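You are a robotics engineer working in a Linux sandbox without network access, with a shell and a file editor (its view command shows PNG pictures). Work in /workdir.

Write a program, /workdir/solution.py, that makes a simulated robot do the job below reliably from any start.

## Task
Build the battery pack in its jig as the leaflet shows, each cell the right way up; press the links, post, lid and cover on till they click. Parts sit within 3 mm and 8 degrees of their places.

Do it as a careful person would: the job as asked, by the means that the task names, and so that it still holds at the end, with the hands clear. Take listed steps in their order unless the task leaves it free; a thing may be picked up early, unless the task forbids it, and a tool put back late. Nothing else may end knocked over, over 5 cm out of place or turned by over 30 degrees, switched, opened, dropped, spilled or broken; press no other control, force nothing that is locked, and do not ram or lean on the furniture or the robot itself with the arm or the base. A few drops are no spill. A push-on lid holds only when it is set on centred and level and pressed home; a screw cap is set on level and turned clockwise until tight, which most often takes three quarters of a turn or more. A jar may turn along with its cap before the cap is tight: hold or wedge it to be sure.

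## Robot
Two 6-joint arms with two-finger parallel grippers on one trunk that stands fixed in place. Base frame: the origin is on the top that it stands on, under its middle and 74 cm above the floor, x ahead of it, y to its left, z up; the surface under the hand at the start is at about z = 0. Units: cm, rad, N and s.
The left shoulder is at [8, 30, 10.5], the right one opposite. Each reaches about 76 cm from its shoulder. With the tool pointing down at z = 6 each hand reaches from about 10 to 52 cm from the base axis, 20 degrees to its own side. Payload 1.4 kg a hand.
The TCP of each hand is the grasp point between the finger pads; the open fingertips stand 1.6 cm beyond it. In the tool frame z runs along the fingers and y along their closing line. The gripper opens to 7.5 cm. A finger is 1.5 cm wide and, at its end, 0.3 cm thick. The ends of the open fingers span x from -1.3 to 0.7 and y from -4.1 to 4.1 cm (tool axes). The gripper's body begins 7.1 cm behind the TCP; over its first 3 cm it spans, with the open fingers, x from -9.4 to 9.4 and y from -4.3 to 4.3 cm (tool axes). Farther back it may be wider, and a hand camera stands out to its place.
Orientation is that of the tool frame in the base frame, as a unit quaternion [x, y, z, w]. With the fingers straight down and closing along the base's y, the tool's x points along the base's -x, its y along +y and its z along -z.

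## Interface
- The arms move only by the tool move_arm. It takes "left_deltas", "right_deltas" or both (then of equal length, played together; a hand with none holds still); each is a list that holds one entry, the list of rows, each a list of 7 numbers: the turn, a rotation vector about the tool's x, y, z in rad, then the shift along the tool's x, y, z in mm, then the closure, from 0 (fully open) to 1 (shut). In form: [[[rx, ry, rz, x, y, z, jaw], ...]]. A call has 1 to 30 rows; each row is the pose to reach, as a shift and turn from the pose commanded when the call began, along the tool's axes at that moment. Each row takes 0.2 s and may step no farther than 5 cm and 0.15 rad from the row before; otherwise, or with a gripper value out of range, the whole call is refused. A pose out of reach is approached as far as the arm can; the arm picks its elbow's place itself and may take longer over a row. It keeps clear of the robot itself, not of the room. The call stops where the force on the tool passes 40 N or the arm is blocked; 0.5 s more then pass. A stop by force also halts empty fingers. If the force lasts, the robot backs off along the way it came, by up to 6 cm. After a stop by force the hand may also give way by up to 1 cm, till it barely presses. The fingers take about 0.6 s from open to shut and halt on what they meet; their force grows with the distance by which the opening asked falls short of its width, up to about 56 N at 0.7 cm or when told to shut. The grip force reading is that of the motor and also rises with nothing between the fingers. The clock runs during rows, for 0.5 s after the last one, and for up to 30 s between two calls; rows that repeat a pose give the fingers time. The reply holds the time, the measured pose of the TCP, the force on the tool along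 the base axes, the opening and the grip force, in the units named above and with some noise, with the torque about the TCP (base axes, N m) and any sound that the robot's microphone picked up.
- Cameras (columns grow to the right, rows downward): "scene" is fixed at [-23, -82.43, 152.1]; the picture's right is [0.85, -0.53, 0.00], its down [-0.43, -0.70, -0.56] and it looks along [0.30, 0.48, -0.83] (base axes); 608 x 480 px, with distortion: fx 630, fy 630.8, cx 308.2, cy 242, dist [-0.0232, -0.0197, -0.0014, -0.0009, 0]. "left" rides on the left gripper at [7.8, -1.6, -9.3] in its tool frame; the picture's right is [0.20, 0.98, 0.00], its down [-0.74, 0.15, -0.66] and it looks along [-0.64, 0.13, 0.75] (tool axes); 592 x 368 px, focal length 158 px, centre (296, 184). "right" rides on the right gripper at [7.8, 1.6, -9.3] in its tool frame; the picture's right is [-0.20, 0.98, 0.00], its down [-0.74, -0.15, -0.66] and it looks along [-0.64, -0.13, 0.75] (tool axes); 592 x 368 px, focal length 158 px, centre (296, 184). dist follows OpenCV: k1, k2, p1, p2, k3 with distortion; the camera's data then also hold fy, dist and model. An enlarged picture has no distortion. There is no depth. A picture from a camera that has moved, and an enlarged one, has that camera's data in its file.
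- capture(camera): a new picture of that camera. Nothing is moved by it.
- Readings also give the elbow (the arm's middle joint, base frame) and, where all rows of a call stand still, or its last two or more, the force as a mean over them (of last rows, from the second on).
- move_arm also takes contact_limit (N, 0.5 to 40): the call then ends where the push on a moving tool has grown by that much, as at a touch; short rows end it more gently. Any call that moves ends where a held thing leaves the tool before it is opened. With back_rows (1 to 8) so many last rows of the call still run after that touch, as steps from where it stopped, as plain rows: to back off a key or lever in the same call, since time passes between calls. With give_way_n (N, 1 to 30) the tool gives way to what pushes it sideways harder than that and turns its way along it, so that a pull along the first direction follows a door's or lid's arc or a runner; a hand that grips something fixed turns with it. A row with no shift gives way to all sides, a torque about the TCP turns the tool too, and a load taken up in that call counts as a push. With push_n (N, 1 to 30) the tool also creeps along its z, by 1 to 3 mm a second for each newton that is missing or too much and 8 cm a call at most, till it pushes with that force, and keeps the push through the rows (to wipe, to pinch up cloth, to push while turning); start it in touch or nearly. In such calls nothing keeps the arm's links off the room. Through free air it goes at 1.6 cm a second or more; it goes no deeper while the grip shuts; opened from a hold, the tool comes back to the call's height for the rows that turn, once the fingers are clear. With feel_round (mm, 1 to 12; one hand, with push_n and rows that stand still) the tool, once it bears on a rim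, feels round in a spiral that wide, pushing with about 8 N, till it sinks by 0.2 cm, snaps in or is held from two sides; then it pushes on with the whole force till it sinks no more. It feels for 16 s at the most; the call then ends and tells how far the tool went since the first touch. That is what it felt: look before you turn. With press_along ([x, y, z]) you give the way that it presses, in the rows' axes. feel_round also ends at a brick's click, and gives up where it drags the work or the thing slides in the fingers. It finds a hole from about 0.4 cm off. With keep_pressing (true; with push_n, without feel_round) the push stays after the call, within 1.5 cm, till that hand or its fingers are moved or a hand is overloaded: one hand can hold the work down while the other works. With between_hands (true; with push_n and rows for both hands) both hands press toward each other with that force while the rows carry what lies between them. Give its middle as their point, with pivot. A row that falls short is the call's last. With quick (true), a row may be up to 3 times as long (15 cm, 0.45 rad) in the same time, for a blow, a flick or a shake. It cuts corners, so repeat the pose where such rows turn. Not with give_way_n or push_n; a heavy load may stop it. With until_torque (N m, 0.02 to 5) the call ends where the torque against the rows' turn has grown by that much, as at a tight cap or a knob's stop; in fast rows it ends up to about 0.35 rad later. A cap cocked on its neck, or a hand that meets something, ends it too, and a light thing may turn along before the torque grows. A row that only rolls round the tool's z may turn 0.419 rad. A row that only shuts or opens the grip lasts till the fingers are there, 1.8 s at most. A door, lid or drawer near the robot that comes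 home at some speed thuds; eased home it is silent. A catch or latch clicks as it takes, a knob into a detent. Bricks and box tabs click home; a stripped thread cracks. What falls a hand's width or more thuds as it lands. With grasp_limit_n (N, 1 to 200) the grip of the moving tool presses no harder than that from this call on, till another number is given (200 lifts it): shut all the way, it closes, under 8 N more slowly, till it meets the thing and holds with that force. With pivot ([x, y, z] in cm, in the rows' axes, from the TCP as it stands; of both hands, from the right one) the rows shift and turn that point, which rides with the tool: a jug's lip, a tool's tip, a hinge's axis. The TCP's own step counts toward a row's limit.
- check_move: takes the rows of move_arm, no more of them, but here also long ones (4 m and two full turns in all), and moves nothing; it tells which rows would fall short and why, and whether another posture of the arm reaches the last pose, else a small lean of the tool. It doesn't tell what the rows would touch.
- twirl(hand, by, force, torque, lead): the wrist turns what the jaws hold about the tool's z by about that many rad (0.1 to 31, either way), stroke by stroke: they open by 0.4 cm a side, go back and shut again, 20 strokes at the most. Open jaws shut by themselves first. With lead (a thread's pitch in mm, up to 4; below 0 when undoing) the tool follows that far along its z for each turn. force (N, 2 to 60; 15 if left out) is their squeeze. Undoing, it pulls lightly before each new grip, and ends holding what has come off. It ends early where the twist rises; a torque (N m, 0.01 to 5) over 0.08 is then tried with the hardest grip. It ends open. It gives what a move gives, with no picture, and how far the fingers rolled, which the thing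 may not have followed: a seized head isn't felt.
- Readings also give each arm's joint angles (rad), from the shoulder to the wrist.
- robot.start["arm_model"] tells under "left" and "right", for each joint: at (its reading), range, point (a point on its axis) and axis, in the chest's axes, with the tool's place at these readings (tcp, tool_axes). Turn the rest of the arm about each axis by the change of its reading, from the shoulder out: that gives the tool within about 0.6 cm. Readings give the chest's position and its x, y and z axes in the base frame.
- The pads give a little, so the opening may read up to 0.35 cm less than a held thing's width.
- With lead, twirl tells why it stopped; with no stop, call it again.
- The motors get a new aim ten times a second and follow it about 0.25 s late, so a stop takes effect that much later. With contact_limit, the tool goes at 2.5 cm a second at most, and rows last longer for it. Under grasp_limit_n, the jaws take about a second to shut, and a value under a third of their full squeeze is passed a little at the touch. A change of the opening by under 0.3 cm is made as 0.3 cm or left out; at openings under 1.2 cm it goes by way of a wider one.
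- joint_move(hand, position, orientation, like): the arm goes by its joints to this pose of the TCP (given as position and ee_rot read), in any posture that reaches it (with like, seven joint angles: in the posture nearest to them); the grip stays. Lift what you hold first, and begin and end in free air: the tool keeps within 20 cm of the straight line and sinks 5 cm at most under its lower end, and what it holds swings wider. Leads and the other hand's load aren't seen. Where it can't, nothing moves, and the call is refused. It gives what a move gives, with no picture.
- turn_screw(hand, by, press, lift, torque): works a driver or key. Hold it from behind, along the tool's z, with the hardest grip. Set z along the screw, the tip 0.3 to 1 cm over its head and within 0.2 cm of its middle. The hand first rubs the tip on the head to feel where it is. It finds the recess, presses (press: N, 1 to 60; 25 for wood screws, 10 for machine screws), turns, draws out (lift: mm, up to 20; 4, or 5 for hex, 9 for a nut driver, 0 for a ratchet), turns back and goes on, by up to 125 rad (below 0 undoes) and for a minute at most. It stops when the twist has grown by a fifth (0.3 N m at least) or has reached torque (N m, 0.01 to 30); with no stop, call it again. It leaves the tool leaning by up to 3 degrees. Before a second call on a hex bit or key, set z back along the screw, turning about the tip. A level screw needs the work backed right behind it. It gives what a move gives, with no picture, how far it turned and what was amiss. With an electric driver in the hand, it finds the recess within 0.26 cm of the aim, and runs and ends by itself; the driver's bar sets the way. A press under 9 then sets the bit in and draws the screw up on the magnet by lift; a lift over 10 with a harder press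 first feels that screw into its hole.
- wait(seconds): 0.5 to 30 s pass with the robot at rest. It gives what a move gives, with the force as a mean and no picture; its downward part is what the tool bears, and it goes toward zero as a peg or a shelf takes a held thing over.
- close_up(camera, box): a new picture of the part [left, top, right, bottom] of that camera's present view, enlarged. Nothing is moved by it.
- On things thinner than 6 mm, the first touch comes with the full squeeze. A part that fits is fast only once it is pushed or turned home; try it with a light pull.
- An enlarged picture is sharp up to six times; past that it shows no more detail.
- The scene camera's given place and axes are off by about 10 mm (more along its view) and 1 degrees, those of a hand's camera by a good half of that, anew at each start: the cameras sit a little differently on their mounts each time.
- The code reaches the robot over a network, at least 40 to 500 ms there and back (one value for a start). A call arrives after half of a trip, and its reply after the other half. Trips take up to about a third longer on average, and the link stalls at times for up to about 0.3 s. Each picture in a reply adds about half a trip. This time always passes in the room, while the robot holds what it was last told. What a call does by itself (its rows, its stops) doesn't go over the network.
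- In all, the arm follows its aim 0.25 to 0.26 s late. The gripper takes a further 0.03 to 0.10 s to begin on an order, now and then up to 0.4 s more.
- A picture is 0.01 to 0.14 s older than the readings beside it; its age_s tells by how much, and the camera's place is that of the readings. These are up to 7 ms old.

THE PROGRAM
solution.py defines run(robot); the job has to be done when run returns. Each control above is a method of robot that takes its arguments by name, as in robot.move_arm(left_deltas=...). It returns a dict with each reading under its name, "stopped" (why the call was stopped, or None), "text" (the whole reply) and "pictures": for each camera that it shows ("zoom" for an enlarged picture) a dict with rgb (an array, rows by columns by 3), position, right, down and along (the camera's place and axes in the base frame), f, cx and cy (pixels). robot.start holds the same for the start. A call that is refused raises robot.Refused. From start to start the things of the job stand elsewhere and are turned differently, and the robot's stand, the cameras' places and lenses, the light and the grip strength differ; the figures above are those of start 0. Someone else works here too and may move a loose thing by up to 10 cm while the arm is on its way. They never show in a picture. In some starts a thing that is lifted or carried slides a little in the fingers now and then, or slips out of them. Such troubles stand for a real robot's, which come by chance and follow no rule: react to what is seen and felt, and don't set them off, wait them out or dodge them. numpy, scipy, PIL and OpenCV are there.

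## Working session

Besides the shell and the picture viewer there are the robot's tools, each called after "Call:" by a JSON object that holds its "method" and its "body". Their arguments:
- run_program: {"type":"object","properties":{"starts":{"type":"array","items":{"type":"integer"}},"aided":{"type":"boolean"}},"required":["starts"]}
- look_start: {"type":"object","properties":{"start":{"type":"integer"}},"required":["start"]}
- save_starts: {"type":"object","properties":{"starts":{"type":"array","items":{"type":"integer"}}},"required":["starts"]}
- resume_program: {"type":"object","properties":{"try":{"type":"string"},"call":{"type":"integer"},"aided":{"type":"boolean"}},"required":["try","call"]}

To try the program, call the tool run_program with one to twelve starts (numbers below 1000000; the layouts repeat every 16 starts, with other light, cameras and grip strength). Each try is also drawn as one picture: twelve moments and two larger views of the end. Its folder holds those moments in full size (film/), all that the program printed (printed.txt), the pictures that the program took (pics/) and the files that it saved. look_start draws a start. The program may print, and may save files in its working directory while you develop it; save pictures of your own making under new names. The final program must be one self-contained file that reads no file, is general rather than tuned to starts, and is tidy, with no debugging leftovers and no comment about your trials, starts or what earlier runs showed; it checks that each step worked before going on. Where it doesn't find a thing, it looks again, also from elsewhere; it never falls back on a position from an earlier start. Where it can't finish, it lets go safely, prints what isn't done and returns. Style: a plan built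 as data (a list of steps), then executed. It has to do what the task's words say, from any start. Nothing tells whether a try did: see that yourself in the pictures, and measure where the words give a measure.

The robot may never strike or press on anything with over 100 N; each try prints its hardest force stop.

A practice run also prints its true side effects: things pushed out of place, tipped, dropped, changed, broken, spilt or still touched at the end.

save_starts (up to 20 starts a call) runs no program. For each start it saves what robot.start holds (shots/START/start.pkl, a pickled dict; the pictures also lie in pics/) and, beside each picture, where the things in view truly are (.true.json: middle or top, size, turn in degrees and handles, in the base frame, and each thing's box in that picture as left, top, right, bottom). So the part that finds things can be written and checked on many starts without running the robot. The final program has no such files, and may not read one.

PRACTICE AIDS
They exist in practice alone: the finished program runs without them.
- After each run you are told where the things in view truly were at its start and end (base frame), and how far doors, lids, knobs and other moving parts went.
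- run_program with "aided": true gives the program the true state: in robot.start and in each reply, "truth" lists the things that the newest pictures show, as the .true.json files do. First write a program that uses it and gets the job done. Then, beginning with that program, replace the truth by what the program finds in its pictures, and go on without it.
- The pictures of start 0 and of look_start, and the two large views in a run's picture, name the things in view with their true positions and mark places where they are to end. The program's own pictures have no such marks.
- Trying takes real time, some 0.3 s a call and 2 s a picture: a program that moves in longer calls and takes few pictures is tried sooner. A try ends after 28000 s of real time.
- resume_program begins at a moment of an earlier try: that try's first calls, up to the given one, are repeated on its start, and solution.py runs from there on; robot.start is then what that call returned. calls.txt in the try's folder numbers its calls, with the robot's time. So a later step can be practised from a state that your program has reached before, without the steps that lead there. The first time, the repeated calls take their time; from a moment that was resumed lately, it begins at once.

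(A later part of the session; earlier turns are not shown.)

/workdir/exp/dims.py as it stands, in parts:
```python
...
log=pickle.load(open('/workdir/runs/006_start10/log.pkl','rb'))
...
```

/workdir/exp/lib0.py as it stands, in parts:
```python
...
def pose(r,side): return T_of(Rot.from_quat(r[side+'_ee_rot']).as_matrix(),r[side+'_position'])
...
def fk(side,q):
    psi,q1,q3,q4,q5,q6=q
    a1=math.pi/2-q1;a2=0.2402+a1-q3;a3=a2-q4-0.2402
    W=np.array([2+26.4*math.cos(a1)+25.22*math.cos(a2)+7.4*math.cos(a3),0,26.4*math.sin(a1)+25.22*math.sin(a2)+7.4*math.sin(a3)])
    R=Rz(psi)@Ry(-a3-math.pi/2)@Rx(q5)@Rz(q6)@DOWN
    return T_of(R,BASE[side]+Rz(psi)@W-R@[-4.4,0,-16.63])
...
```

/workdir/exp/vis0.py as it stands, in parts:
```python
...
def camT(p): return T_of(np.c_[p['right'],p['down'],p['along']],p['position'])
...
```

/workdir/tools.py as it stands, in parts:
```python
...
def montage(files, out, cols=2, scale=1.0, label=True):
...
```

View /workdir/tmp/a.png

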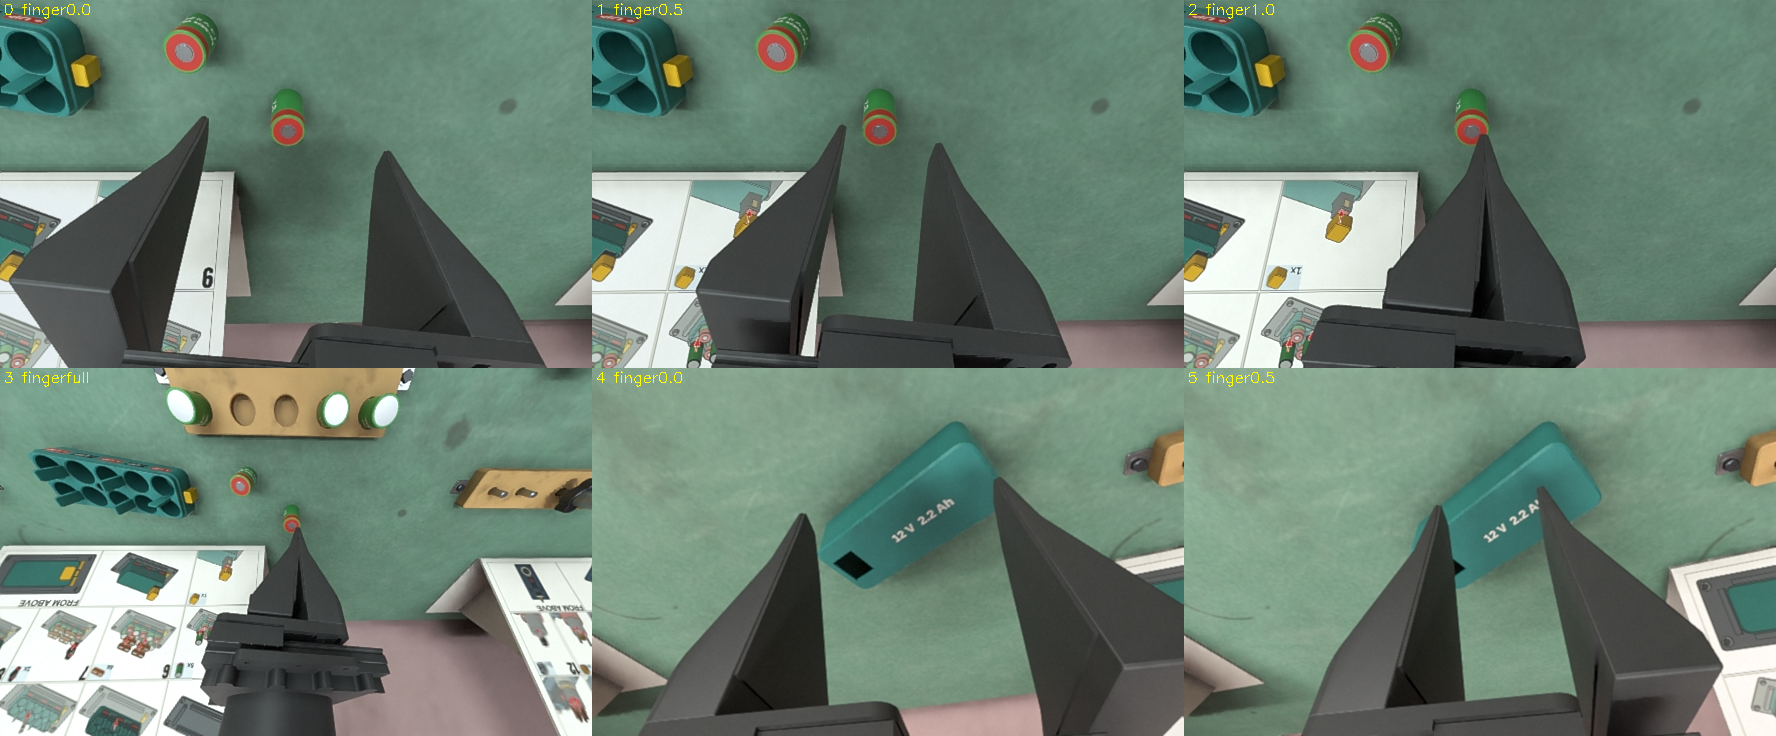

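```bash
cd /workdir/exp; python3 - <<'E'
from d4 import *
np.set_printoptions(precision=4,suppress=True,linewidth=200)
L=log+pickle.load(open('/workdir/runs/008_start10/log.pkl','rb'))
for side in ('left','right'):
    D=[]
    for l in L:
        if l['cam']!=side or l['side']!=side: continue
        M=np.linalg.inv(pose(l['read'],side))@camT(l['pic']);D.append(np.r_[M[:3,3],np.degrees(Rot.from_matrix(M[:3,:3]).as_euler('ZYX'))])
    print(side,len(D),np.median(D,0),np.std(D,0))
E
```

```text
left 79 [  7.7674  -1.5724  -9.2622  78.2809  -0.0229 -41.0546] [0.0516 0.0397 0.0196 0.0474 0.0483 0.0663]
right 71 [  7.7949   1.6484  -9.2956 101.6905  -0.0234 -41.0196] [0.0587 0.0538 0.0195 0.0371 0.0638 0.061 ]
```

```bash
mkdir -p /workdir/src /workdir/dev; cd /workdir/src; cat > a_geometry.py <<'E'
"""Builds the battery pack in its jig.

The hand cameras find the parts by colour and measure them by fitting edge
models. One Kalman filter holds the poses of the parts together with the errors
of both arms. A planner picks arm and grasp for each step of PLAN, with a stop on
the table where a part has to be turned or handed on. Units: cm, rad, N.
"""
import itertools
import math
from dataclasses import dataclass

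import cv2
import numpy as np
from scipy.spatial.transform import Rotation

cv2.setNumThreads(1)
PI = math.pi
X, Y, Z = range(3)
EYE = np.eye(4)


class Trouble(Exception):
    """A step did not go as it should."""


# ---------------------------------------------------------------- geometry

def spin(axis, angle):
    """Turns about X, Y or Z as 4x4 poses, for one angle or an array of them."""
    angle = np.asarray(angle, float)
    pose = np.tile(EYE, angle.shape + (1, 1))
    i, j = (axis + 1) % 3, (axis + 2) % 3
    pose[..., i, i] = pose[..., j, j] = np.cos(angle)
    pose[..., j, i] = np.sin(angle)
    pose[..., i, j] = -pose[..., j, i]
    return pose


def shift(x=0.0, y=0.0, z=0.0):
    offset = np.stack(np.broadcast_arrays(x, y, z), -1)
    pose = np.tile(EYE, offset.shape[:-1] + (1, 1))
    pose[..., :3, 3] = offset
    return pose


def inverse(pose):
    return np.linalg.inv(pose)


def nudge(step):
    """The pose for a rotation vector and a shift, given as six numbers."""
    step = np.array(step, float)
    pose = shift(*np.moveaxis(step[..., 3:], -1, 0))
    turns = Rotation.from_rotvec(step[..., :3].reshape(-1, 3)).as_matrix()
    pose[..., :3, :3] = turns.reshape(pose[..., :3, :3].shape)
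    return pose


def offset(first, second):
    """The six numbers that nudge one pose into another, in the axes of the first."""
    step = inverse(first) @ second
    turns = Rotation.from_matrix(step[..., :3, :3].reshape(-1, 3, 3)).as_rotvec()
    return np.concatenate([turns.reshape(step[..., :3, 3].shape), step[..., :3, 3]], -1)


def carry(pose, points):
    return points @ np.swapaxes(pose[..., :3, :3], -1, -2) + pose[..., None, :3, 3]


def length(vectors):
    return np.linalg.norm(vectors, axis=-1)


def unit(vectors):
    return vectors / np.maximum(length(vectors), 1e-12)[..., None]


def squared(pose):
    """The same pose with exactly orthogonal axes."""
    return nudge(offset(EYE, pose))


def grid(*axes):
    return np.stack(np.meshgrid(*axes, indexing="ij"), -1).reshape(-1, len(axes))


# ---------------------------------------------------------------- kinematics

SIDES = {"left": 1, "right": -1}
DOWN = spin(Y, PI)
UPPER_ARM, FOREARM, WRIST, CRANK = 26.4, 25.22, 7.4, 0.2402
TCP = shift(4.4, 0, 16.63)
LOWEST = np.array([-1.75, -1.2, 0.45, -1.536, -1.536, -2.059])
HIGHEST = np.array([1.75, 2.0, 2.9, 1.536, 1.536, 2.059])
FULL_GAP = 7.5


def shoulder(side):
    return shift(6, 30 * SIDES[side], 10.5)


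def camera_mount(side):
    sign = SIDES[side]
    return shift(7.78, -1.61 * sign, -9.28) @ spin(Z, PI / 2 - 0.2043 * sign) @ spin(X, -0.7163)


def links(side, joints):
    """Poses of the elbow, the wrist's two joints and the tool."""
    q = np.moveaxis(joints, -1, 0)
    elbow = shoulder(side) @ spin(Z, q[0]) @ shift(2) @ spin(Y, q[1] - PI / 2) @ shift(UPPER_ARM)
    pitch = elbow @ spin(Y, q[2] - CRANK) @ shift(FOREARM)
    wrist = pitch @ spin(Y, q[3] + CRANK) @ shift(WRIST)
    tool = wrist @ spin(Y, -PI / 2) @ spin(X, q[4]) @ spin(Z, q[5]) @ DOWN @ TCP
    return elbow, pitch, wrist, tool


def forward(side, joints):
    return links(side, joints)[-1]


def backward(side, tool):
    """Joint angles for tool poses; out of reach, the elbow comes out below its range."""
    wrist = inverse(shoulder(side)) @ tool @ inverse(TCP)
    heading = np.arctan2(wrist[..., 1, 3], wrist[..., 0, 3])
    wrist = spin(Z, -heading) @ wrist
    along = wrist[..., :3, 2]
    slope = np.arctan2(along[..., 0], -along[..., 2]) - PI / 2
    out = wrist[..., 0, 3] - 2 - WRIST * np.cos(slope)
    up = wrist[..., 2, 3] - WRIST * np.sin(slope)
    span = np.clip(np.hypot(out, up), 3, UPPER_ARM + FOREARM - 1e-6)
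    aim = np.arctan2(up, out)
    upper = aim + np.arccos((span ** 2 + UPPER_ARM ** 2 - FOREARM ** 2) / (2 * span * UPPER_ARM))
    lower = aim - np.arccos((span ** 2 + FOREARM ** 2 - UPPER_ARM ** 2) / (2 * span * FOREARM))
    swing = np.arcsin(np.clip(along[..., 1], -1, 1))
    rest = spin(X, -swing) @ spin(Y, slope + PI / 2) @ wrist @ DOWN
    roll = np.arctan2(rest[..., 1, 0], rest[..., 0, 0])
    return np.stack([heading, PI / 2 - upper, CRANK + upper - lower, lower - slope - CRANK, swing, roll], -1)


def joint_room(joints):
    """How far the nearest joint is from the end of its range."""
    return np.minimum(joints - LOWEST, HIGHEST - joints).min(-1)


def over_table(side, heading, radius, height, roll=0.0, tilt=0.0):
    """A tool pose given round the arm's own axis; headings count toward the robot's middle."""
    foot = shift(*shoulder(side)[:2, 3]) @ spin(Z, -SIDES[side] * heading)
    return foot @ shift(radius, 0, height) @ spin(Y, -tilt) @ spin(Z, -SIDES[side] * roll) @ DOWN
E
cd /workdir; python3 - <<'E'
import sys;sys.path[:0]=['src','exp']
from a_geometry import *
import lib0,pickle
rng=np.random.default_rng(0)
q=rng.uniform(LOWEST,HIGHEST,(2000,6))
T=forward('left',q);print(np.abs(T[5]-lib0.fk('left',q[5])).max())
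e=np.abs(backward('left',T)-q).max(1);print((e<1e-6).mean())
W=(inverse(shoulder('left'))@T@inverse(TCP))
bad=e>1e-6;print(q[bad][:5])
print(camera_mount('left'))
for a in [(0,22,17),(0,18,15),(0,30,17),(0,36,17),(0,22,17,0,.2),(0,20,22,0,.3)]: print(a,backward('right',over_table('right',*a)).round(2))
E
```

```text
2.1316282072803006e-14
0.8465
[[ 0.47936591 -0.33668252  0.55038513 -1.4852271   0.96236617  1.69972747]
 [ 1.25091497 -1.09252616  2.23765584 -0.99638593  1.11568565  0.1707373 ]
 [-0.70100838  0.15259911  0.51938319 -1.15420177  0.5241582   0.60612641]
 [-0.33406856 -0.56475826  0.67234496  0.24678109 -0.61840548  0.70827491]
 [-1.22932596  1.9124122   2.63034211  0.9903324  -0.0614771  -1.10208832]]
[[ 0.20288177 -0.73855455 -0.64294336  7.78      ]
 [ 0.97920324  0.15302161  0.13321186 -1.61      ]
 [ 0.         -0.65659848  0.7542403  -9.28      ]
 [ 0.          0.          0.          1.        ]]
(0, 22, 17) [ 0.   -0.02  1.66  1.5   0.    0.  ]
(0, 18, 15) [ 0.   -0.18  1.89  1.43  0.    0.  ]
(0, 30, 17) [0.   0.3  1.3  1.54 0.   0.  ]
(0, 36, 17) [0.   0.59 0.87 1.68 0.   0.  ]
(0, 22, 17, 0, 0.2) [ 0.   -0.2   1.81  1.33  0.    0.  ]
(0, 20, 22, 0, 0.3) [ 0.   -0.3   1.68  1.46  0.    0.  ]
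```

```bash
cd /workdir; cat > dev/x1.py <<'E'
import pickle
class A:
    def __init__(s,robot,side):
        s.robot,s.side=robot,side;s.last=robot.start;s.aim=s.read();s.jaw=0
    def read(s):
        T=shift(*s.last[s.side+'_position']);T[:3,:3]=Rotation.from_quat(s.last[s.side+'_ee_rot']).as_matrix();return T
    def play(s,Ts):
        for i in range(0,len(Ts),30):
            rows=offset(s.aim,Ts[i:i+30])*[1,1,1,10,10,10]
            s.last=s.robot.move_arm(**{s.side+'_deltas':[[r+[s.jaw] for r in rows.tolist()]]});s.aim=Ts[i:i+30][-1]
            if s.last['stopped']: print(s.last['stopped'])
    def go(s,T):
        q0,q1=backward(s.side,s.aim),backward(s.side,T)
        for n in range(2,99):
            u=np.linspace(0,1,n);u=u-0.1*np.sin(2*PI*u)
            Ts=forward(s.side,q0+u[:,None]*(q1-q0));d=offset(Ts[:-1],Ts[1:])
            if length(d[:,:3]).max()<0.14 and length(d[:,3:]).max()<4.5: break
        s.play(Ts[1:])
def run(robot):
    log=[];out=open('out.txt','w')
    def shot(a,tag,box=None):
        r=robot.capture(camera=a.side) if box is None else robot.close_up(camera=a.side,box=box)
        p=r['pictures'][a.side if box is None else 'zoom']
        log.append(dict(tag=tag,side=a.side,pic=p,gap=a.last[a.side+'_finger_gap'],read=a.read(),truth=r.get('truth')))
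        return p
    for side in SIDES:
        a=A(robot,side);h0=-SIDES[side]*backward(side,a.aim)[0]
        a.go(over_table(side,h0,22,16))
        for jaw in (0,.55,1):
            a.jaw=jaw;a.play(a.aim[None]);shot(a,'finger',[296-99,130,296+99,253])
        for h,r,z,roll in ((-1.2,22,16,0),(-.55,22,16,0),(0.1,22,16,0),(.7,22,16,0),(1.25,22,16,0),(1.0,32,13,.3),(.45,33,13,0),(-.15,33,13,0),(-.6,22,16,0)):
            a.go(over_table(side,h,r,z,roll));p=shot(a,'ring')
            if h>.5:
                C=shift(*p['position']);C[:3,:3]=np.c_[p['right'],p['down'],p['along']];C=squared(C)@inverse(camera_mount(side))
                r0=a.read();a.last=robot.wait(seconds=.5)
                print(offset(r0,C).round(3),offset(a.read(),C).round(3),file=out)
    pickle.dump(log,open('log.pkl','wb'))
E
cat src/a_geometry.py dev/x1.py > solution.py
```

```text
(no output)
```

Call:
{"method": "run_program", "body": {"starts": [32,34,36,37,40,41,44,46], "aided": true}}

```text
start 32: the program ran to its end; ended at 56 s after 56 calls; force stops 0; side effects: none; picture: runs/012_start32/film.png
truly, at the start (base frame, cm): pack base middle [14.8, 12.1, 2.7], turned 91.0 degrees; green cell middle [14.8, 28.5, 2.2], turned -84.0 degrees; green cell middle [26.4, 26.6, 2.5], turned -81.0 degrees; green cell middle [19.0, 31.4, 2.2], turned 161.0 degrees; green cell middle [27.1, 22.4, 2.5], turned -81.0 degrees; green cell middle [38.9, 6.1, 2.2], turned 60.0 degrees; green cell middle [30.5, 35.7, 2.5], turned -81.0 degrees; green cell middle [31.8, 27.4, 2.5], turned -81.0 degrees; green cell middle [31.1, 31.6, 2.5], turned -81.0 degrees; green cell middle [32.4, 23.3, 2.5], turned -81.0 degrees; green cell middle [33.1, 19.1, 2.5], turned -81.0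 degrees; heat sensor middle [45.2, -10.9, 2.4], turned -81.0 degrees; cell link middle [24.5, -25.7, 0.5], turned 130.0 degrees; cell link middle [13.3, -9.1, 0.5], turned -148.0 degrees; cell link middle [15.1, -1.8, 0.5], turned 29.0 degrees; cell link middle [47.0, -29.9, 0.5], turned -103.0 degrees
truly, at the end (base frame, cm): pack base middle [14.8, 12.1, 2.7], turned 91.0 degrees; green cell middle [14.8, 28.5, 2.2], turned -84.0 degrees; green cell middle [26.4, 26.6, 2.5], turned -81.0 degrees; green cell middle [19.0, 31.4, 2.2], turned 161.0 degrees; green cell middle [27.1, 22.4, 2.5], turned -81.0 degrees; green cell middle [38.9, 6.1, 2.2], turned 60.0 degrees; green cell middle [30.5, 35.7, 2.5], turned -81.0 degrees; green cell middle [31.8, 27.4, 2.5], turned -81.0 degrees; green cell middle [31.1, 31.6, 2.5], turned -81.0 degrees; green cell middle [32.4, 23.3, 2.5], turned -81.0 degrees; green cell middle [33.1, 19.1, 2.5], turned -81.0 degrees; heat sensor middle [45.2, -10.9, 2.4], turned -81.0 degrees; cell link middle [24.5, -25.7, 0.5], turned 130.0 degrees; cell link middle [47.0, -29.9, 0.5], turned -103.0 degrees; pack lid middle [35.4, -29.5, 1.8], turned 99.0 degrees; contact cover middle [42.8, -23.1, 1.1], turned 119.0 degrees

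start 34: the program ran to its end; ended at 59 s after 56 calls; force stops 0; side effects: none; picture: runs/012_start34/film.png
truly, at the start (base frame, cm): pack base middle [40.1, -3.2, 2.7], turned -109.0 degrees; green cell middle [16.1, 23.6, 2.2], turned -152.0 degrees; green cell middle [26.4, 16.6, 2.5], turned -81.0 degrees; green cell middle [25.8, 20.7, 2.5], turned -81.0 degrees; green cell middle [27.1, 12.4, 2.5], turned -81.0 degrees; green cell middle [27.7, 8.3, 2.5], turned -81.0 degrees; green cell middle [30.5, 25.7, 2.5], turned -81.0 degrees; green cell middle [40.2, 21.9, 2.2], turned -95.0 degrees; green cell middle [31.1, 21.6, 2.5], turned -81.0 degrees; green cell middle [37.9, 16.3, 2.2], turned 62.0 degrees; green cell middle [33.1, 9.1, 2.5], turned -81.0 degrees; heat sensor middle [45.2, -20.9, 2.4], turned -81.0 degrees; cell link middle [39.5, -29.9, 0.5], turned -97.0 degrees; cell link middle [47.7, -40.1, 0.5], turned 142.0 degrees; cell link middle [14.3, -34.9, 0.5], turned -54.0 degrees; cell link middle [29.1, -33.0, 0.5], turned 7.0 degrees
truly, at the end (base frame, cm): pack base middle [40.1, -3.2, 2.7], turned -109.0 degrees; green cell middle [26.4, 16.6, 2.5], turned -81.0 degrees; green cell middle [27.1, 12.4, 2.5], turned -81.0 degrees; green cell middle [27.7, 8.3, 2.5], turned -81.0 degrees; green cell middle [30.5, 25.7, 2.5], turned -81.0 degrees; green cell middle [40.2, 21.9, 2.2], turned -95.0 degrees; green cell middle [31.1, 21.6, 2.5], turned -81.0 degrees; green cell middle [37.9, 16.3, 2.2], turned 62.0 degrees; green cell middle [33.1, 9.1, 2.5], turned -81.0 degrees; heat sensor middle [45.2, -20.9, 2.4], turned -81.0 degrees; cell link middle [39.5, -29.9, 0.5], turned -97.0 degrees;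 cell link middle [47.7, -40.1, 0.5], turned 142.0 degrees; cell link middle [14.3, -34.9, 0.5], turned -54.0 degrees; cell link middle [29.1, -33.0, 0.5], turned 7.0 degrees; terminal post middle [21.8, -23.4, 1.0], turned -90.0 degrees; pack lid middle [39.5, -42.0, 1.8], turned 94.0 degrees

start 36: the program ran to its end; ended at 59 s after 56 calls; force stops 0; side effects: none; picture: runs/012_start36/film.png
truly, at the start (base frame, cm): pack base middle [42.7, -3.8, 2.7], turned -99.0 degrees; green cell middle [11.1, 12.7, 2.2], turned 26.0 degrees; green cell middle [26.4, 16.6, 2.5], turned -81.0 degrees; green cell middle [10.1, 19.3, 2.2], turned 153.0 degrees; green cell middle [27.1, 12.4, 2.5], turned -81.0 degrees; green cell middle [27.7, 8.3, 2.5], turned -81.0 degrees; green cell middle [30.5, 25.7, 2.5], turned -81.0 degrees; green cell middle [31.8, 17.4, 2.5], turned -81.0 degrees; green cell middle [31.1, 21.6, 2.5], turned -81.0 degrees; green cell middle [32.4, 13.3, 2.5], turned -81.0 degrees; green cell middle [33.1, 9.1, 2.5], turned -81.0 degrees; heat sensor middle [45.2, -20.9, 2.4], turned -81.0 degrees; cell link middle [10.0, -11.7, 0.5], turned 116.0 degrees; cell link middle [32.8, -42.9, 0.5], turned -78.0 degrees; cell link middle [38.3, -28.4, 0.5], turned 70.0 degrees; cell link middle [16.2, -22.1, 0.5], turned -153.0 degrees
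truly, at the end (base frame, cm): pack base middle [42.7, -3.8, 2.7], turned -99.0 degrees; green cell middle [11.1, 12.7, 2.2], turned 26.0 degrees; green cell middle [26.4, 16.6, 2.5], turned -81.0 degrees; green cell middle [10.1, 19.3, 2.2], turned 153.0 degrees; green cell middle [27.1, 12.4, 2.5], turned -81.0 degrees; green cell middle [27.7, 8.3, 2.5], turned -81.0 degrees; green cell middle [30.5, 25.7, 2.5], turned -81.0 degrees; green cell middle [31.8, 17.4, 2.5], turned -81.0 degrees; green cell middle [31.1, 21.6, 2.5], turned -81.0 degrees; green cell middle [32.4, 13.3, 2.5], turned -81.0 degrees; green cell middle [33.1, 9.1, 2.5], turned -81.0 degrees; heat sensor middle [45.2, -20.9, 2.4], turned -81.0 degrees; cell link middle [10.0, -11.7, 0.5], turned 116.0 degrees; cell link middle [32.8, -42.9, 0.5], turned -78.0 degrees; cell link middle [38.3, -28.4, 0.5], turned 70.0 degrees; cell link middle [16.2, -22.1, 0.5], turned -153.0 degrees

start 37: the program ran to its end; ended at 83 s after 56 calls; force stops 0; side effects: none; picture: runs/012_start37/film.png
truly, at the start (base frame, cm): pack base middle [17.6, 1.8, 2.7], turned -100.0 degrees; green cell middle [17.6, 25.7, 2.2], turned -93.0 degrees; green cell middle [26.4, 16.6, 2.5], turned -81.0 degrees; green cell middle [25.8, 20.7, 2.5], turned -81.0 degrees; green cell middle [27.1, 12.4, 2.5], turned -81.0 degrees; green cell middle [38.4, -3.9, 2.2], turned 126.0 degrees; green cell middle [30.5, 25.7, 2.5], turned -81.0 degrees; green cell middle [52.1, 13.8, 2.2], turned 10.0 degrees; green cell middle [31.1, 21.6, 2.5], turned -81.0 degrees; green cell middle [44.8, 11.0, 2.2], turned -146.0 degrees; green cell middle [33.1, 9.1, 2.5], turned -81.0 degrees;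 heat sensor middle [45.2, -20.9, 2.4], turned -81.0 degrees; cell link middle [31.1, -24.3, 0.5], turned 78.0 degrees; cell link middle [21.9, -11.3, 0.5], turned 158.0 degrees; cell link middle [14.9, -21.9, 0.5], turned 69.0 degrees; cell link middle [38.8, -14.6, 0.5], turned -32.0 degrees
truly, at the end (base frame, cm): pack base middle [17.6, 1.8, 2.7], turned -100.0 degrees; green cell middle [17.6, 25.7, 2.2], turned -93.0 degrees; green cell middle [26.4, 16.6, 2.5], turned -81.0 degrees; green cell middle [25.8, 20.7, 2.5], turned -81.0 degrees; green cell middle [27.1, 12.4, 2.5], turned -81.0 degrees; green cell middle [38.4, -3.9, 2.2], turned 126.0 degrees; green cell middle [30.5, 25.7, 2.5], turned -81.0 degrees; green cell middle [52.1, 13.8, 2.2], turned 10.0 degrees; green cell middle [31.1, 21.6, 2.5], turned -81.0 degrees; green cell middle [44.8, 11.0, 2.2], turned -146.0 degrees; green cell middle [33.1, 9.1, 2.5], turned -81.0 degrees; heat sensor middle [45.2, -20.9, 2.4], turned -81.0 degrees; cell link middle [31.1, -24.3, 0.5], turned 78.0 degrees; cell link middle [21.9, -11.3, 0.5], turned 158.0 degrees; cell link middle [14.9, -21.9, 0.5], turned 69.0 degrees; cell link middle [38.8, -14.6, 0.5], turned -32.0 degrees

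start 40: the program ran to its end; ended at 59 s after 56 calls; force stops 0; side effects: none; picture: runs/012_start40/film.png
truly, at the start (base frame, cm): pack base middle [45.5, -27.3, 2.7], turned -54.0 degrees; green cell middle [17.1, -13.8, 2.2], turned 19.0 degrees; green cell middle [31.4, -8.4, 2.5], turned -81.0 degrees; green cell middle [30.8, -4.3, 2.5], turned -81.0 degrees; green cell middle [32.1, -12.6, 2.5], turned -81.0 degrees; green cell middle [18.3, -19.4, 2.2], turned -125.0 degrees; green cell middle [35.5, 0.7, 2.5], turned -81.0 degrees; green cell middle [36.8, -7.6, 2.5], turned -81.0 degrees; green cell middle [36.1, -3.4, 2.5], turned -81.0 degrees; green cell middle [46.0, -14.8, 2.2], turned 132.0 degrees; green cell middle [38.1, -15.9, 2.5], turned -81.0 degrees; heat sensor middle [50.2, -45.9, 2.4], turned -81.0 degrees; cell link middle [51.4, -41.1, 0.5], turned 148.0 degrees; cell link middle [47.6, -73.1, 0.5], turned -154.0 degrees; cell link middle [43.0, -53.8, 0.5], turned 104.0 degrees; cell link middle [33.1, -49.9, 0.5], turned -103.0 degrees
truly, at the end (base frame, cm): pack base middle [45.5, -27.3, 2.7], turned -54.0 degrees; green cell middle [17.1, -13.8, 2.2], turned 19.0 degrees; green cell middle [31.4, -8.4, 2.5], turned -81.0 degrees; green cell middle [30.8, -4.3, 2.5], turned -81.0 degrees; green cell middle [32.1, -12.6, 2.5], turned -81.0 degrees; green cell middle [18.3, -19.4, 2.2], turned -125.0 degrees; green cell middle [35.5, 0.7, 2.5], turned -81.0 degrees; green cell middle [36.8, -7.6, 2.5], turned -81.0 degrees; green cell middle [36.1, -3.4, 2.5], turned -81.0 degrees; green cell middle [46.0, -14.8, 2.2], turned 132.0 degrees; green cell middle [38.1, -15.9, 2.5], turned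 -81.0 degrees; heat sensor middle [50.2, -45.9, 2.4], turned -81.0 degrees; cell link middle [51.4, -41.1, 0.5], turned 148.0 degrees; cell link middle [47.6, -73.1, 0.5], turned -154.0 degrees; cell link middle [43.0, -53.8, 0.5], turned 104.0 degrees; cell link middle [33.1, -49.9, 0.5], turned -103.0 degrees

start 41: the program ran to its end; ended at 64 s after 56 calls; force stops 0; side effects: none; picture: runs/012_start41/film.png
truly, at the start (base frame, cm): pack base middle [47.2, -12.4, 2.7], turned -82.0 degrees; green cell middle [38.8, 6.9, 2.2], turned -177.0 degrees; green cell middle [31.4, -8.4, 2.5], turned -81.0 degrees; green cell middle [21.1, -15.4, 2.2], turned 93.0 degrees; green cell middle [32.1, -12.6, 2.5], turned -81.0 degrees; green cell middle [43.2, -27.4, 2.2], turned -148.0 degrees; green cell middle [35.5, 0.7, 2.5], turned -81.0 degrees; green cell middle [36.8, -7.6, 2.5], turned -81.0 degrees; green cell middle [36.1, -3.4, 2.5], turned -81.0 degrees; green cell middle [37.4, -11.7, 2.5], turned -81.0 degrees; green cell middle [38.1, -15.9, 2.5], turned -81.0 degrees; heat sensor middle [50.2, -45.9, 2.4], turned -81.0 degrees; cell link middle [46.7, -34.3, 0.5], turned -29.0 degrees; cell link middle [24.8, -46.5, 0.5], turned 83.0 degrees; cell link middle [38.5, -70.9, 0.5], turned 15.0 degrees; cell link middle [43.3, -46.5, 0.5], turned -92.0 degrees
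truly, at the end (base frame, cm): pack base middle [47.2, -12.4, 2.7], turned -82.0 degrees; green cell middle [38.8, 6.9, 2.2], turned -177.0 degrees; green cell middle [31.4, -8.4, 2.5], turned -81.0 degrees; green cell middle [21.1, -15.4, 2.2], turned 93.0 degrees; green cell middle [32.1, -12.6, 2.5], turned -81.0 degrees; green cell middle [43.2, -27.4, 2.2], turned -148.0 degrees; green cell middle [35.5, 0.7, 2.5], turned -81.0 degrees; green cell middle [36.8, -7.6, 2.5], turned -81.0 degrees; green cell middle [36.1, -3.4, 2.5], turned -81.0 degrees; green cell middle [37.4, -11.7, 2.5], turned -81.0 degrees; green cell middle [38.1, -15.9, 2.5], turned -81.0 degrees; heat sensor middle [50.2, -45.9, 2.4], turned -81.0 degrees; cell link middle [46.7, -34.3, 0.5], turned -29.0 degrees; cell link middle [24.8, -46.5, 0.5], turned 83.0 degrees; cell link middle [38.5, -70.9, 0.5], turned 15.0 degrees; cell link middle [43.3, -46.5, 0.5], turned -92.0 degrees

start 44: the program ran to its end; ended at 59 s after 56 calls; force stops 0; side effects: none; picture: runs/012_start44/film.png
truly, at the start (base frame, cm): pack base middle [47.8, -24.6, 2.7], turned 105.0 degrees; green cell middle [14.4, -8.0, 2.2], turned -161.0 degrees; green cell middle [31.4, -8.4, 2.5], turned -81.0 degrees; green cell middle [30.8, -4.3, 2.5], turned -81.0 degrees; green cell middle [32.1, -12.6, 2.5], turned -81.0 degrees; green cell middle [24.2, -22.5, 2.2], turned -17.0 degrees; green cell middle [35.5, 0.7, 2.5], turned -81.0 degrees; green cell middle [48.0, -5.7, 2.2], turned -124.0 degrees; green cell middle [36.1, -3.4, 2.5], turned -81.0 degrees; green cell middle [48.1, -13.0, 2.2], turned -16.0 degrees; green cell middle [38.1, -15.9, 2.5], turned -81.0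 degrees; heat sensor middle [50.2, -45.9, 2.4], turned -81.0 degrees; cell link middle [19.6, -44.0, 0.5], turned -138.0 degrees; cell link middle [45.5, -49.6, 0.5], turned -11.0 degrees; cell link middle [59.2, -56.7, 0.5], turned 131.0 degrees; cell link middle [35.3, -49.2, 0.5], turned -11.0 degrees
truly, at the end (base frame, cm): pack base middle [47.8, -24.6, 2.7], turned 105.0 degrees; green cell middle [14.4, -8.0, 2.2], turned -161.0 degrees; green cell middle [31.4, -8.4, 2.5], turned -81.0 degrees; green cell middle [30.8, -4.3, 2.5], turned -81.0 degrees; green cell middle [32.1, -12.6, 2.5], turned -81.0 degrees; green cell middle [24.2, -22.5, 2.2], turned -17.0 degrees; green cell middle [35.5, 0.7, 2.5], turned -81.0 degrees; green cell middle [48.0, -5.7, 2.2], turned -124.0 degrees; green cell middle [36.1, -3.4, 2.5], turned -81.0 degrees; green cell middle [48.1, -13.0, 2.2], turned -16.0 degrees; green cell middle [38.1, -15.9, 2.5], turned -81.0 degrees; heat sensor middle [50.2, -45.9, 2.4], turned -81.0 degrees; cell link middle [19.6, -44.0, 0.5], turned -138.0 degrees; cell link middle [45.5, -49.6, 0.5], turned -11.0 degrees; cell link middle [59.2, -56.7, 0.5], turned 131.0 degrees; cell link middle [35.3, -49.2, 0.5], turned -11.0 degrees

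start 46: the program ran to its end; ended at 60 s after 56 calls; force stops 0; side effects: none; picture: runs/012_start46/film.png
truly, at the start (base frame, cm): pack base middle [41.3, 5.1, 2.7], turned -95.0 degrees; green cell middle [15.1, 21.6, 2.2], turned -57.0 degrees; green cell middle [26.4, 21.6, 2.5], turned -81.0 degrees; green cell middle [25.8, 25.7, 2.5], turned -81.0 degrees; green cell middle [27.1, 17.4, 2.5], turned -81.0 degrees; green cell middle [27.7, 13.3, 2.5], turned -81.0 degrees; green cell middle [30.5, 30.7, 2.5], turned -81.0 degrees; green cell middle [31.8, 22.4, 2.5], turned -81.0 degrees; green cell middle [31.1, 26.6, 2.5], turned -81.0 degrees; green cell middle [40.9, 24.2, 2.2], turned -9.0 degrees; green cell middle [33.1, 14.1, 2.5], turned -81.0 degrees; heat sensor middle [45.2, -15.9, 2.4], turned -81.0 degrees; cell link middle [20.2, -42.9, 0.5], turned 164.0 degrees; cell link middle [38.0, -8.5, 0.5], turned 135.0 degrees; cell link middle [26.7, -23.5, 0.5], turned 86.0 degrees; cell link middle [39.1, -16.2, 0.5], turned 17.0 degrees
truly, at the end (base frame, cm): pack base middle [41.3, 5.1, 2.7], turned -95.0 degrees; green cell middle [15.1, 21.6, 2.2], turned -57.0 degrees; green cell middle [26.4, 21.6, 2.5], turned -81.0 degrees; green cell middle [25.8, 25.7, 2.5], turned -81.0 degrees; green cell middle [27.1, 17.4, 2.5], turned -81.0 degrees; green cell middle [27.7, 13.3, 2.5], turned -81.0 degrees; green cell middle [30.5, 30.7, 2.5], turned -81.0 degrees; green cell middle [31.8, 22.4, 2.5], turned -81.0 degrees; green cell middle [31.1, 26.6, 2.5], turned -81.0 degrees; green cell middle [40.9, 24.2, 2.2], turned -9.0 degrees; green cell middle [33.1, 14.1, 2.5], turned -81.0 degrees; heat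 sensor middle [45.2, -15.9, 2.4], turned -81.0 degrees; cell link middle [20.2, -42.9, 0.5], turned 164.0 degrees; cell link middle [38.0, -8.5, 0.5], turned 135.0 degrees; cell link middle [26.7, -23.5, 0.5], turned 86.0 degrees; cell link middle [39.1, -16.2, 0.5], turned 17.0 degrees
```

```bash
cd /workdir; cat runs/012_start32/out.txt
```

```text
[ 0.001 -0.001  0.002 -0.05   0.101  0.009] [ 0.001 -0.001  0.002 -0.048  0.087  0.009]
[-0.001  0.     0.001 -0.042  0.043  0.038] [-0.001 -0.003  0.001 -0.036  0.055  0.038]
[-0.001 -0.     0.001 -0.029  0.092  0.021] [-0.001 -0.     0.001 -0.017  0.085  0.021]
[ 0.001  0.001  0.002 -0.073  0.078 -0.036] [ 0.001  0.001  0.002 -0.068  0.056 -0.037]
[ 0.     0.    -0.002 -0.111  0.014 -0.028] [ 0.     0.     0.001 -0.101  0.01  -0.028]
[ 0.    -0.001  0.    -0.089  0.017 -0.003] [ 0.001  0.001  0.    -0.089  0.017  0.007]
```

```bash
cd /workdir; python3 - <<'E'
import sys;sys.path[:0]=['src','exp']
from a_geometry import *
import lib0,pickle
np.set_printoptions(precision=3,suppress=True,linewidth=200)
L=pickle.load(open('/workdir/runs/008_start10/log.pkl','rb'))+pickle.load(open('/workdir/runs/006_start10/log.pkl','rb'))[::2]
for side in SIDES:
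    A=[];Q=[]
    for l in L:
        if l['cam']!=side or l['side']!=side: continue
        p=l['pic'];C=shift(*p['position']);C[:3,:3]=np.c_[p['right'],p['down'],p['along']];C=squared(C)@inverse(camera_mount(side))
        R=lib0.pose(l['read'],side);j=np.array(l['read'][side+'_joint angles'])
        qc=backward(side,C);qr=backward(side,R)
        Q.append(np.r_[qc-qr,qc-np.array([j[0],j[1],j[3],j[4],j[5]-PI/2,j[6]])*[1,1,1,1,np.sign(qc[4]*(j[5]-PI/2)) or 1,1]]*1000)
        A.append(np.r_[C[:3,3]-R[:3,3],offset(R,C)[3:]])
    A=np.array(A);print(side,A.mean(0),A.std(0));print(np.mean(Q,0),np.std(Q,0))
    print(np.corrcoef(A[:-1,0],A[1:,0])[0,1])
L=pickle.load(open('/workdir/runs/012_start32/log.pkl','rb'))
for l in L:
    side=l['side'];p=l['pic'];C=shift(*p['position']);C[:3,:3]=np.c_[p['right'],p['down'],p['along']];C=squared(C)@inverse(camera_mount(side))
    print(side,l['tag'],C[:3,3]-l['read'][:3,3])
E
```

```text
left [ 0.024  0.053 -0.019 -0.013  0.031  0.015] [0.022 0.025 0.019 0.044 0.036 0.024]
[   2.077   -0.343    1.257   -1.25    -0.94    -1.821 -899.874   -0.019    0.772   -0.95    -1.211   -1.988] [  1.235   1.791   2.314   1.662   0.872   1.527 668.326   1.543   1.985   1.255   0.714   1.123]
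0.13665321305718658
right [-0.067  0.032  0.014 -0.008  0.028 -0.017] [0.024 0.029 0.019 0.055 0.052 0.022]
[  1.836  -0.887   0.543   0.878  -1.001  -1.657   1.65   -0.779   0.139   1.157  -0.88  143.307] [   1.182    2.044    3.14     1.866    0.926    1.41     1.151    1.799    2.549    1.51     0.723 1928.086]
0.08511021578650796
left finger [ 0.096  0.003 -0.018]
left finger [ 0.089  0.002 -0.026]
left finger [ 0.099  0.001 -0.026]
left ring [ 0.081  0.025 -0.05 ]
left ring [ 0.075  0.05  -0.019]
left ring [ 0.127  0.015 -0.005]
left ring [ 0.103  0.046 -0.01 ]
left ring [ 0.054 -0.027 -0.039]
left ring [ 0.096 -0.003 -0.021]
left ring [ 0.095 -0.01  -0.043]
left ring [ 0.109  0.002 -0.035]
left ring [0.098 0.044 0.002]
right finger [0.014 0.069 0.03 ]
right finger [0.013 0.071 0.032]
right finger [0.025 0.074 0.034]
right ring [0.031 0.047 0.015]
right ring [0.021 0.043 0.021]
right ring [0.035 0.08  0.036]
right ring [0.006 0.106 0.037]
right ring [0.022 0.109 0.028]
right ring [0.008 0.091 0.003]
right ring [0.035 0.071 0.05 ]
right ring [0.025 0.062 0.016]
right ring [0.011 0.077 0.038]
```

```bash
cd /workdir; python3 - <<'E'
import pickle,glob,cv2,numpy as np,tools
np.set_printoptions(precision=2,suppress=True)
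ims=[];H=np.zeros((3,400,400))
for d in sorted(glob.glob('runs/012_*')):
    L=pickle.load(open(d+'/log.pkl','rb'))
    for side in ('left','right'):
        P=[l for l in L if l['side']==side]
        def feat(rgb):
            g=np.log(cv2.blur(rgb.astype(np.float32),(2,2))+6);return np.dstack([g[...,0]-g[...,1],g[...,2]-g[...,1],g.mean(2)])
        F=np.array([feat(l['pic']['rgb']) for l in P if l['tag']=='ring'])
        t=np.median(F[:,:184].reshape(-1,3),0);f=np.median(F[:,300:340,270:320].reshape(-1,3),0)
        print(d[-2:],side[0],t,f,t-f,np.median(F[:,:184,:,2].reshape(len(F),-1),1).std().round(2))
        G=(F[:,:230]-t).reshape(-1,3)
        H[0]+=np.histogram2d(G[:,1],G[:,0],400,[[-2,1],[-1.3,2]])[0]
        H[1]+=np.histogram2d(G[:,2],G[:,0],400,[[-2.5,1.2],[-1.3,2]])[0]
        H[2]+=np.histogram2d(G[:,2],G[:,1],400,[[-2.5,1.2],[-2,1]])[0]
    ims+=[L[i]['pic']['rgb'][:,:,::-1] for i in (7,17,22)]
tools.montage([cv2.applyColorMap(np.clip(np.log1p(h)*28,0,255).astype(np.uint8),cv2.COLORMAP_TURBO) for h in H],'tmp/b.png',3)
tools.montage(ims[:6]+ims[12:18],'tmp/a.png',3)
E
```

```text
32 l [-0.18 -0.16  4.68] [ 0.04 -0.01  3.97] [-0.21 -0.15  0.72] 0.14
32 r [-0.22 -0.14  4.81] [-0.02  0.    4.15] [-0.2  -0.15  0.65] 0.07
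34 l [-0.23 -0.12  4.85] [-0.02  0.02  3.66] [-0.22 -0.14  1.19] 0.1
34 r [-0.24 -0.11  4.87] [-0.04  0.04  3.77] [-0.2  -0.14  1.11] 0.07
36 l [-0.23 -0.19  4.77] [ 0.01 -0.07  4.01] [-0.24 -0.12  0.76] 0.07
36 r [-0.18 -0.21  4.72] [ 0.06 -0.09  4.06] [-0.24 -0.12  0.66] 0.06
37 l [-0.27 -0.08  4.91] [-0.03  0.03  3.72] [-0.24 -0.11  1.2 ] 0.05
37 r [-0.2  -0.12  4.93] [ 0.03 -0.04  3.41] [-0.23 -0.07  1.52] 0.06
40 l [-0.11 -0.17  4.65] [ 0.14 -0.02  3.57] [-0.25 -0.14  1.08] 0.1
40 r [-0.18 -0.16  4.63] [ 0.04 -0.02  3.89] [-0.22 -0.14  0.74] 0.06
41 l [-0.19 -0.16  4.8 ] [ 0.04 -0.    3.7 ] [-0.23 -0.16  1.1 ] 0.08
41 r [-0.19 -0.14  4.79] [0.   0.03 3.38] [-0.19 -0.17  1.41] 0.06
44 l [-0.2  -0.16  4.63] [0.01 0.   3.84] [-0.21 -0.16  0.79] 0.07
44 r [-0.16 -0.18  4.71] [ 0.03 -0.01  4.09] [-0.19 -0.17  0.62] 0.09
46 l [-0.16 -0.15  4.83] [ 0.07 -0.02  3.63] [-0.24 -0.13  1.21] 0.13
46 r [-0.16 -0.15  4.82] [ 0.07 -0.03  3.84] [-0.23 -0.12  0.98] 0.1
```

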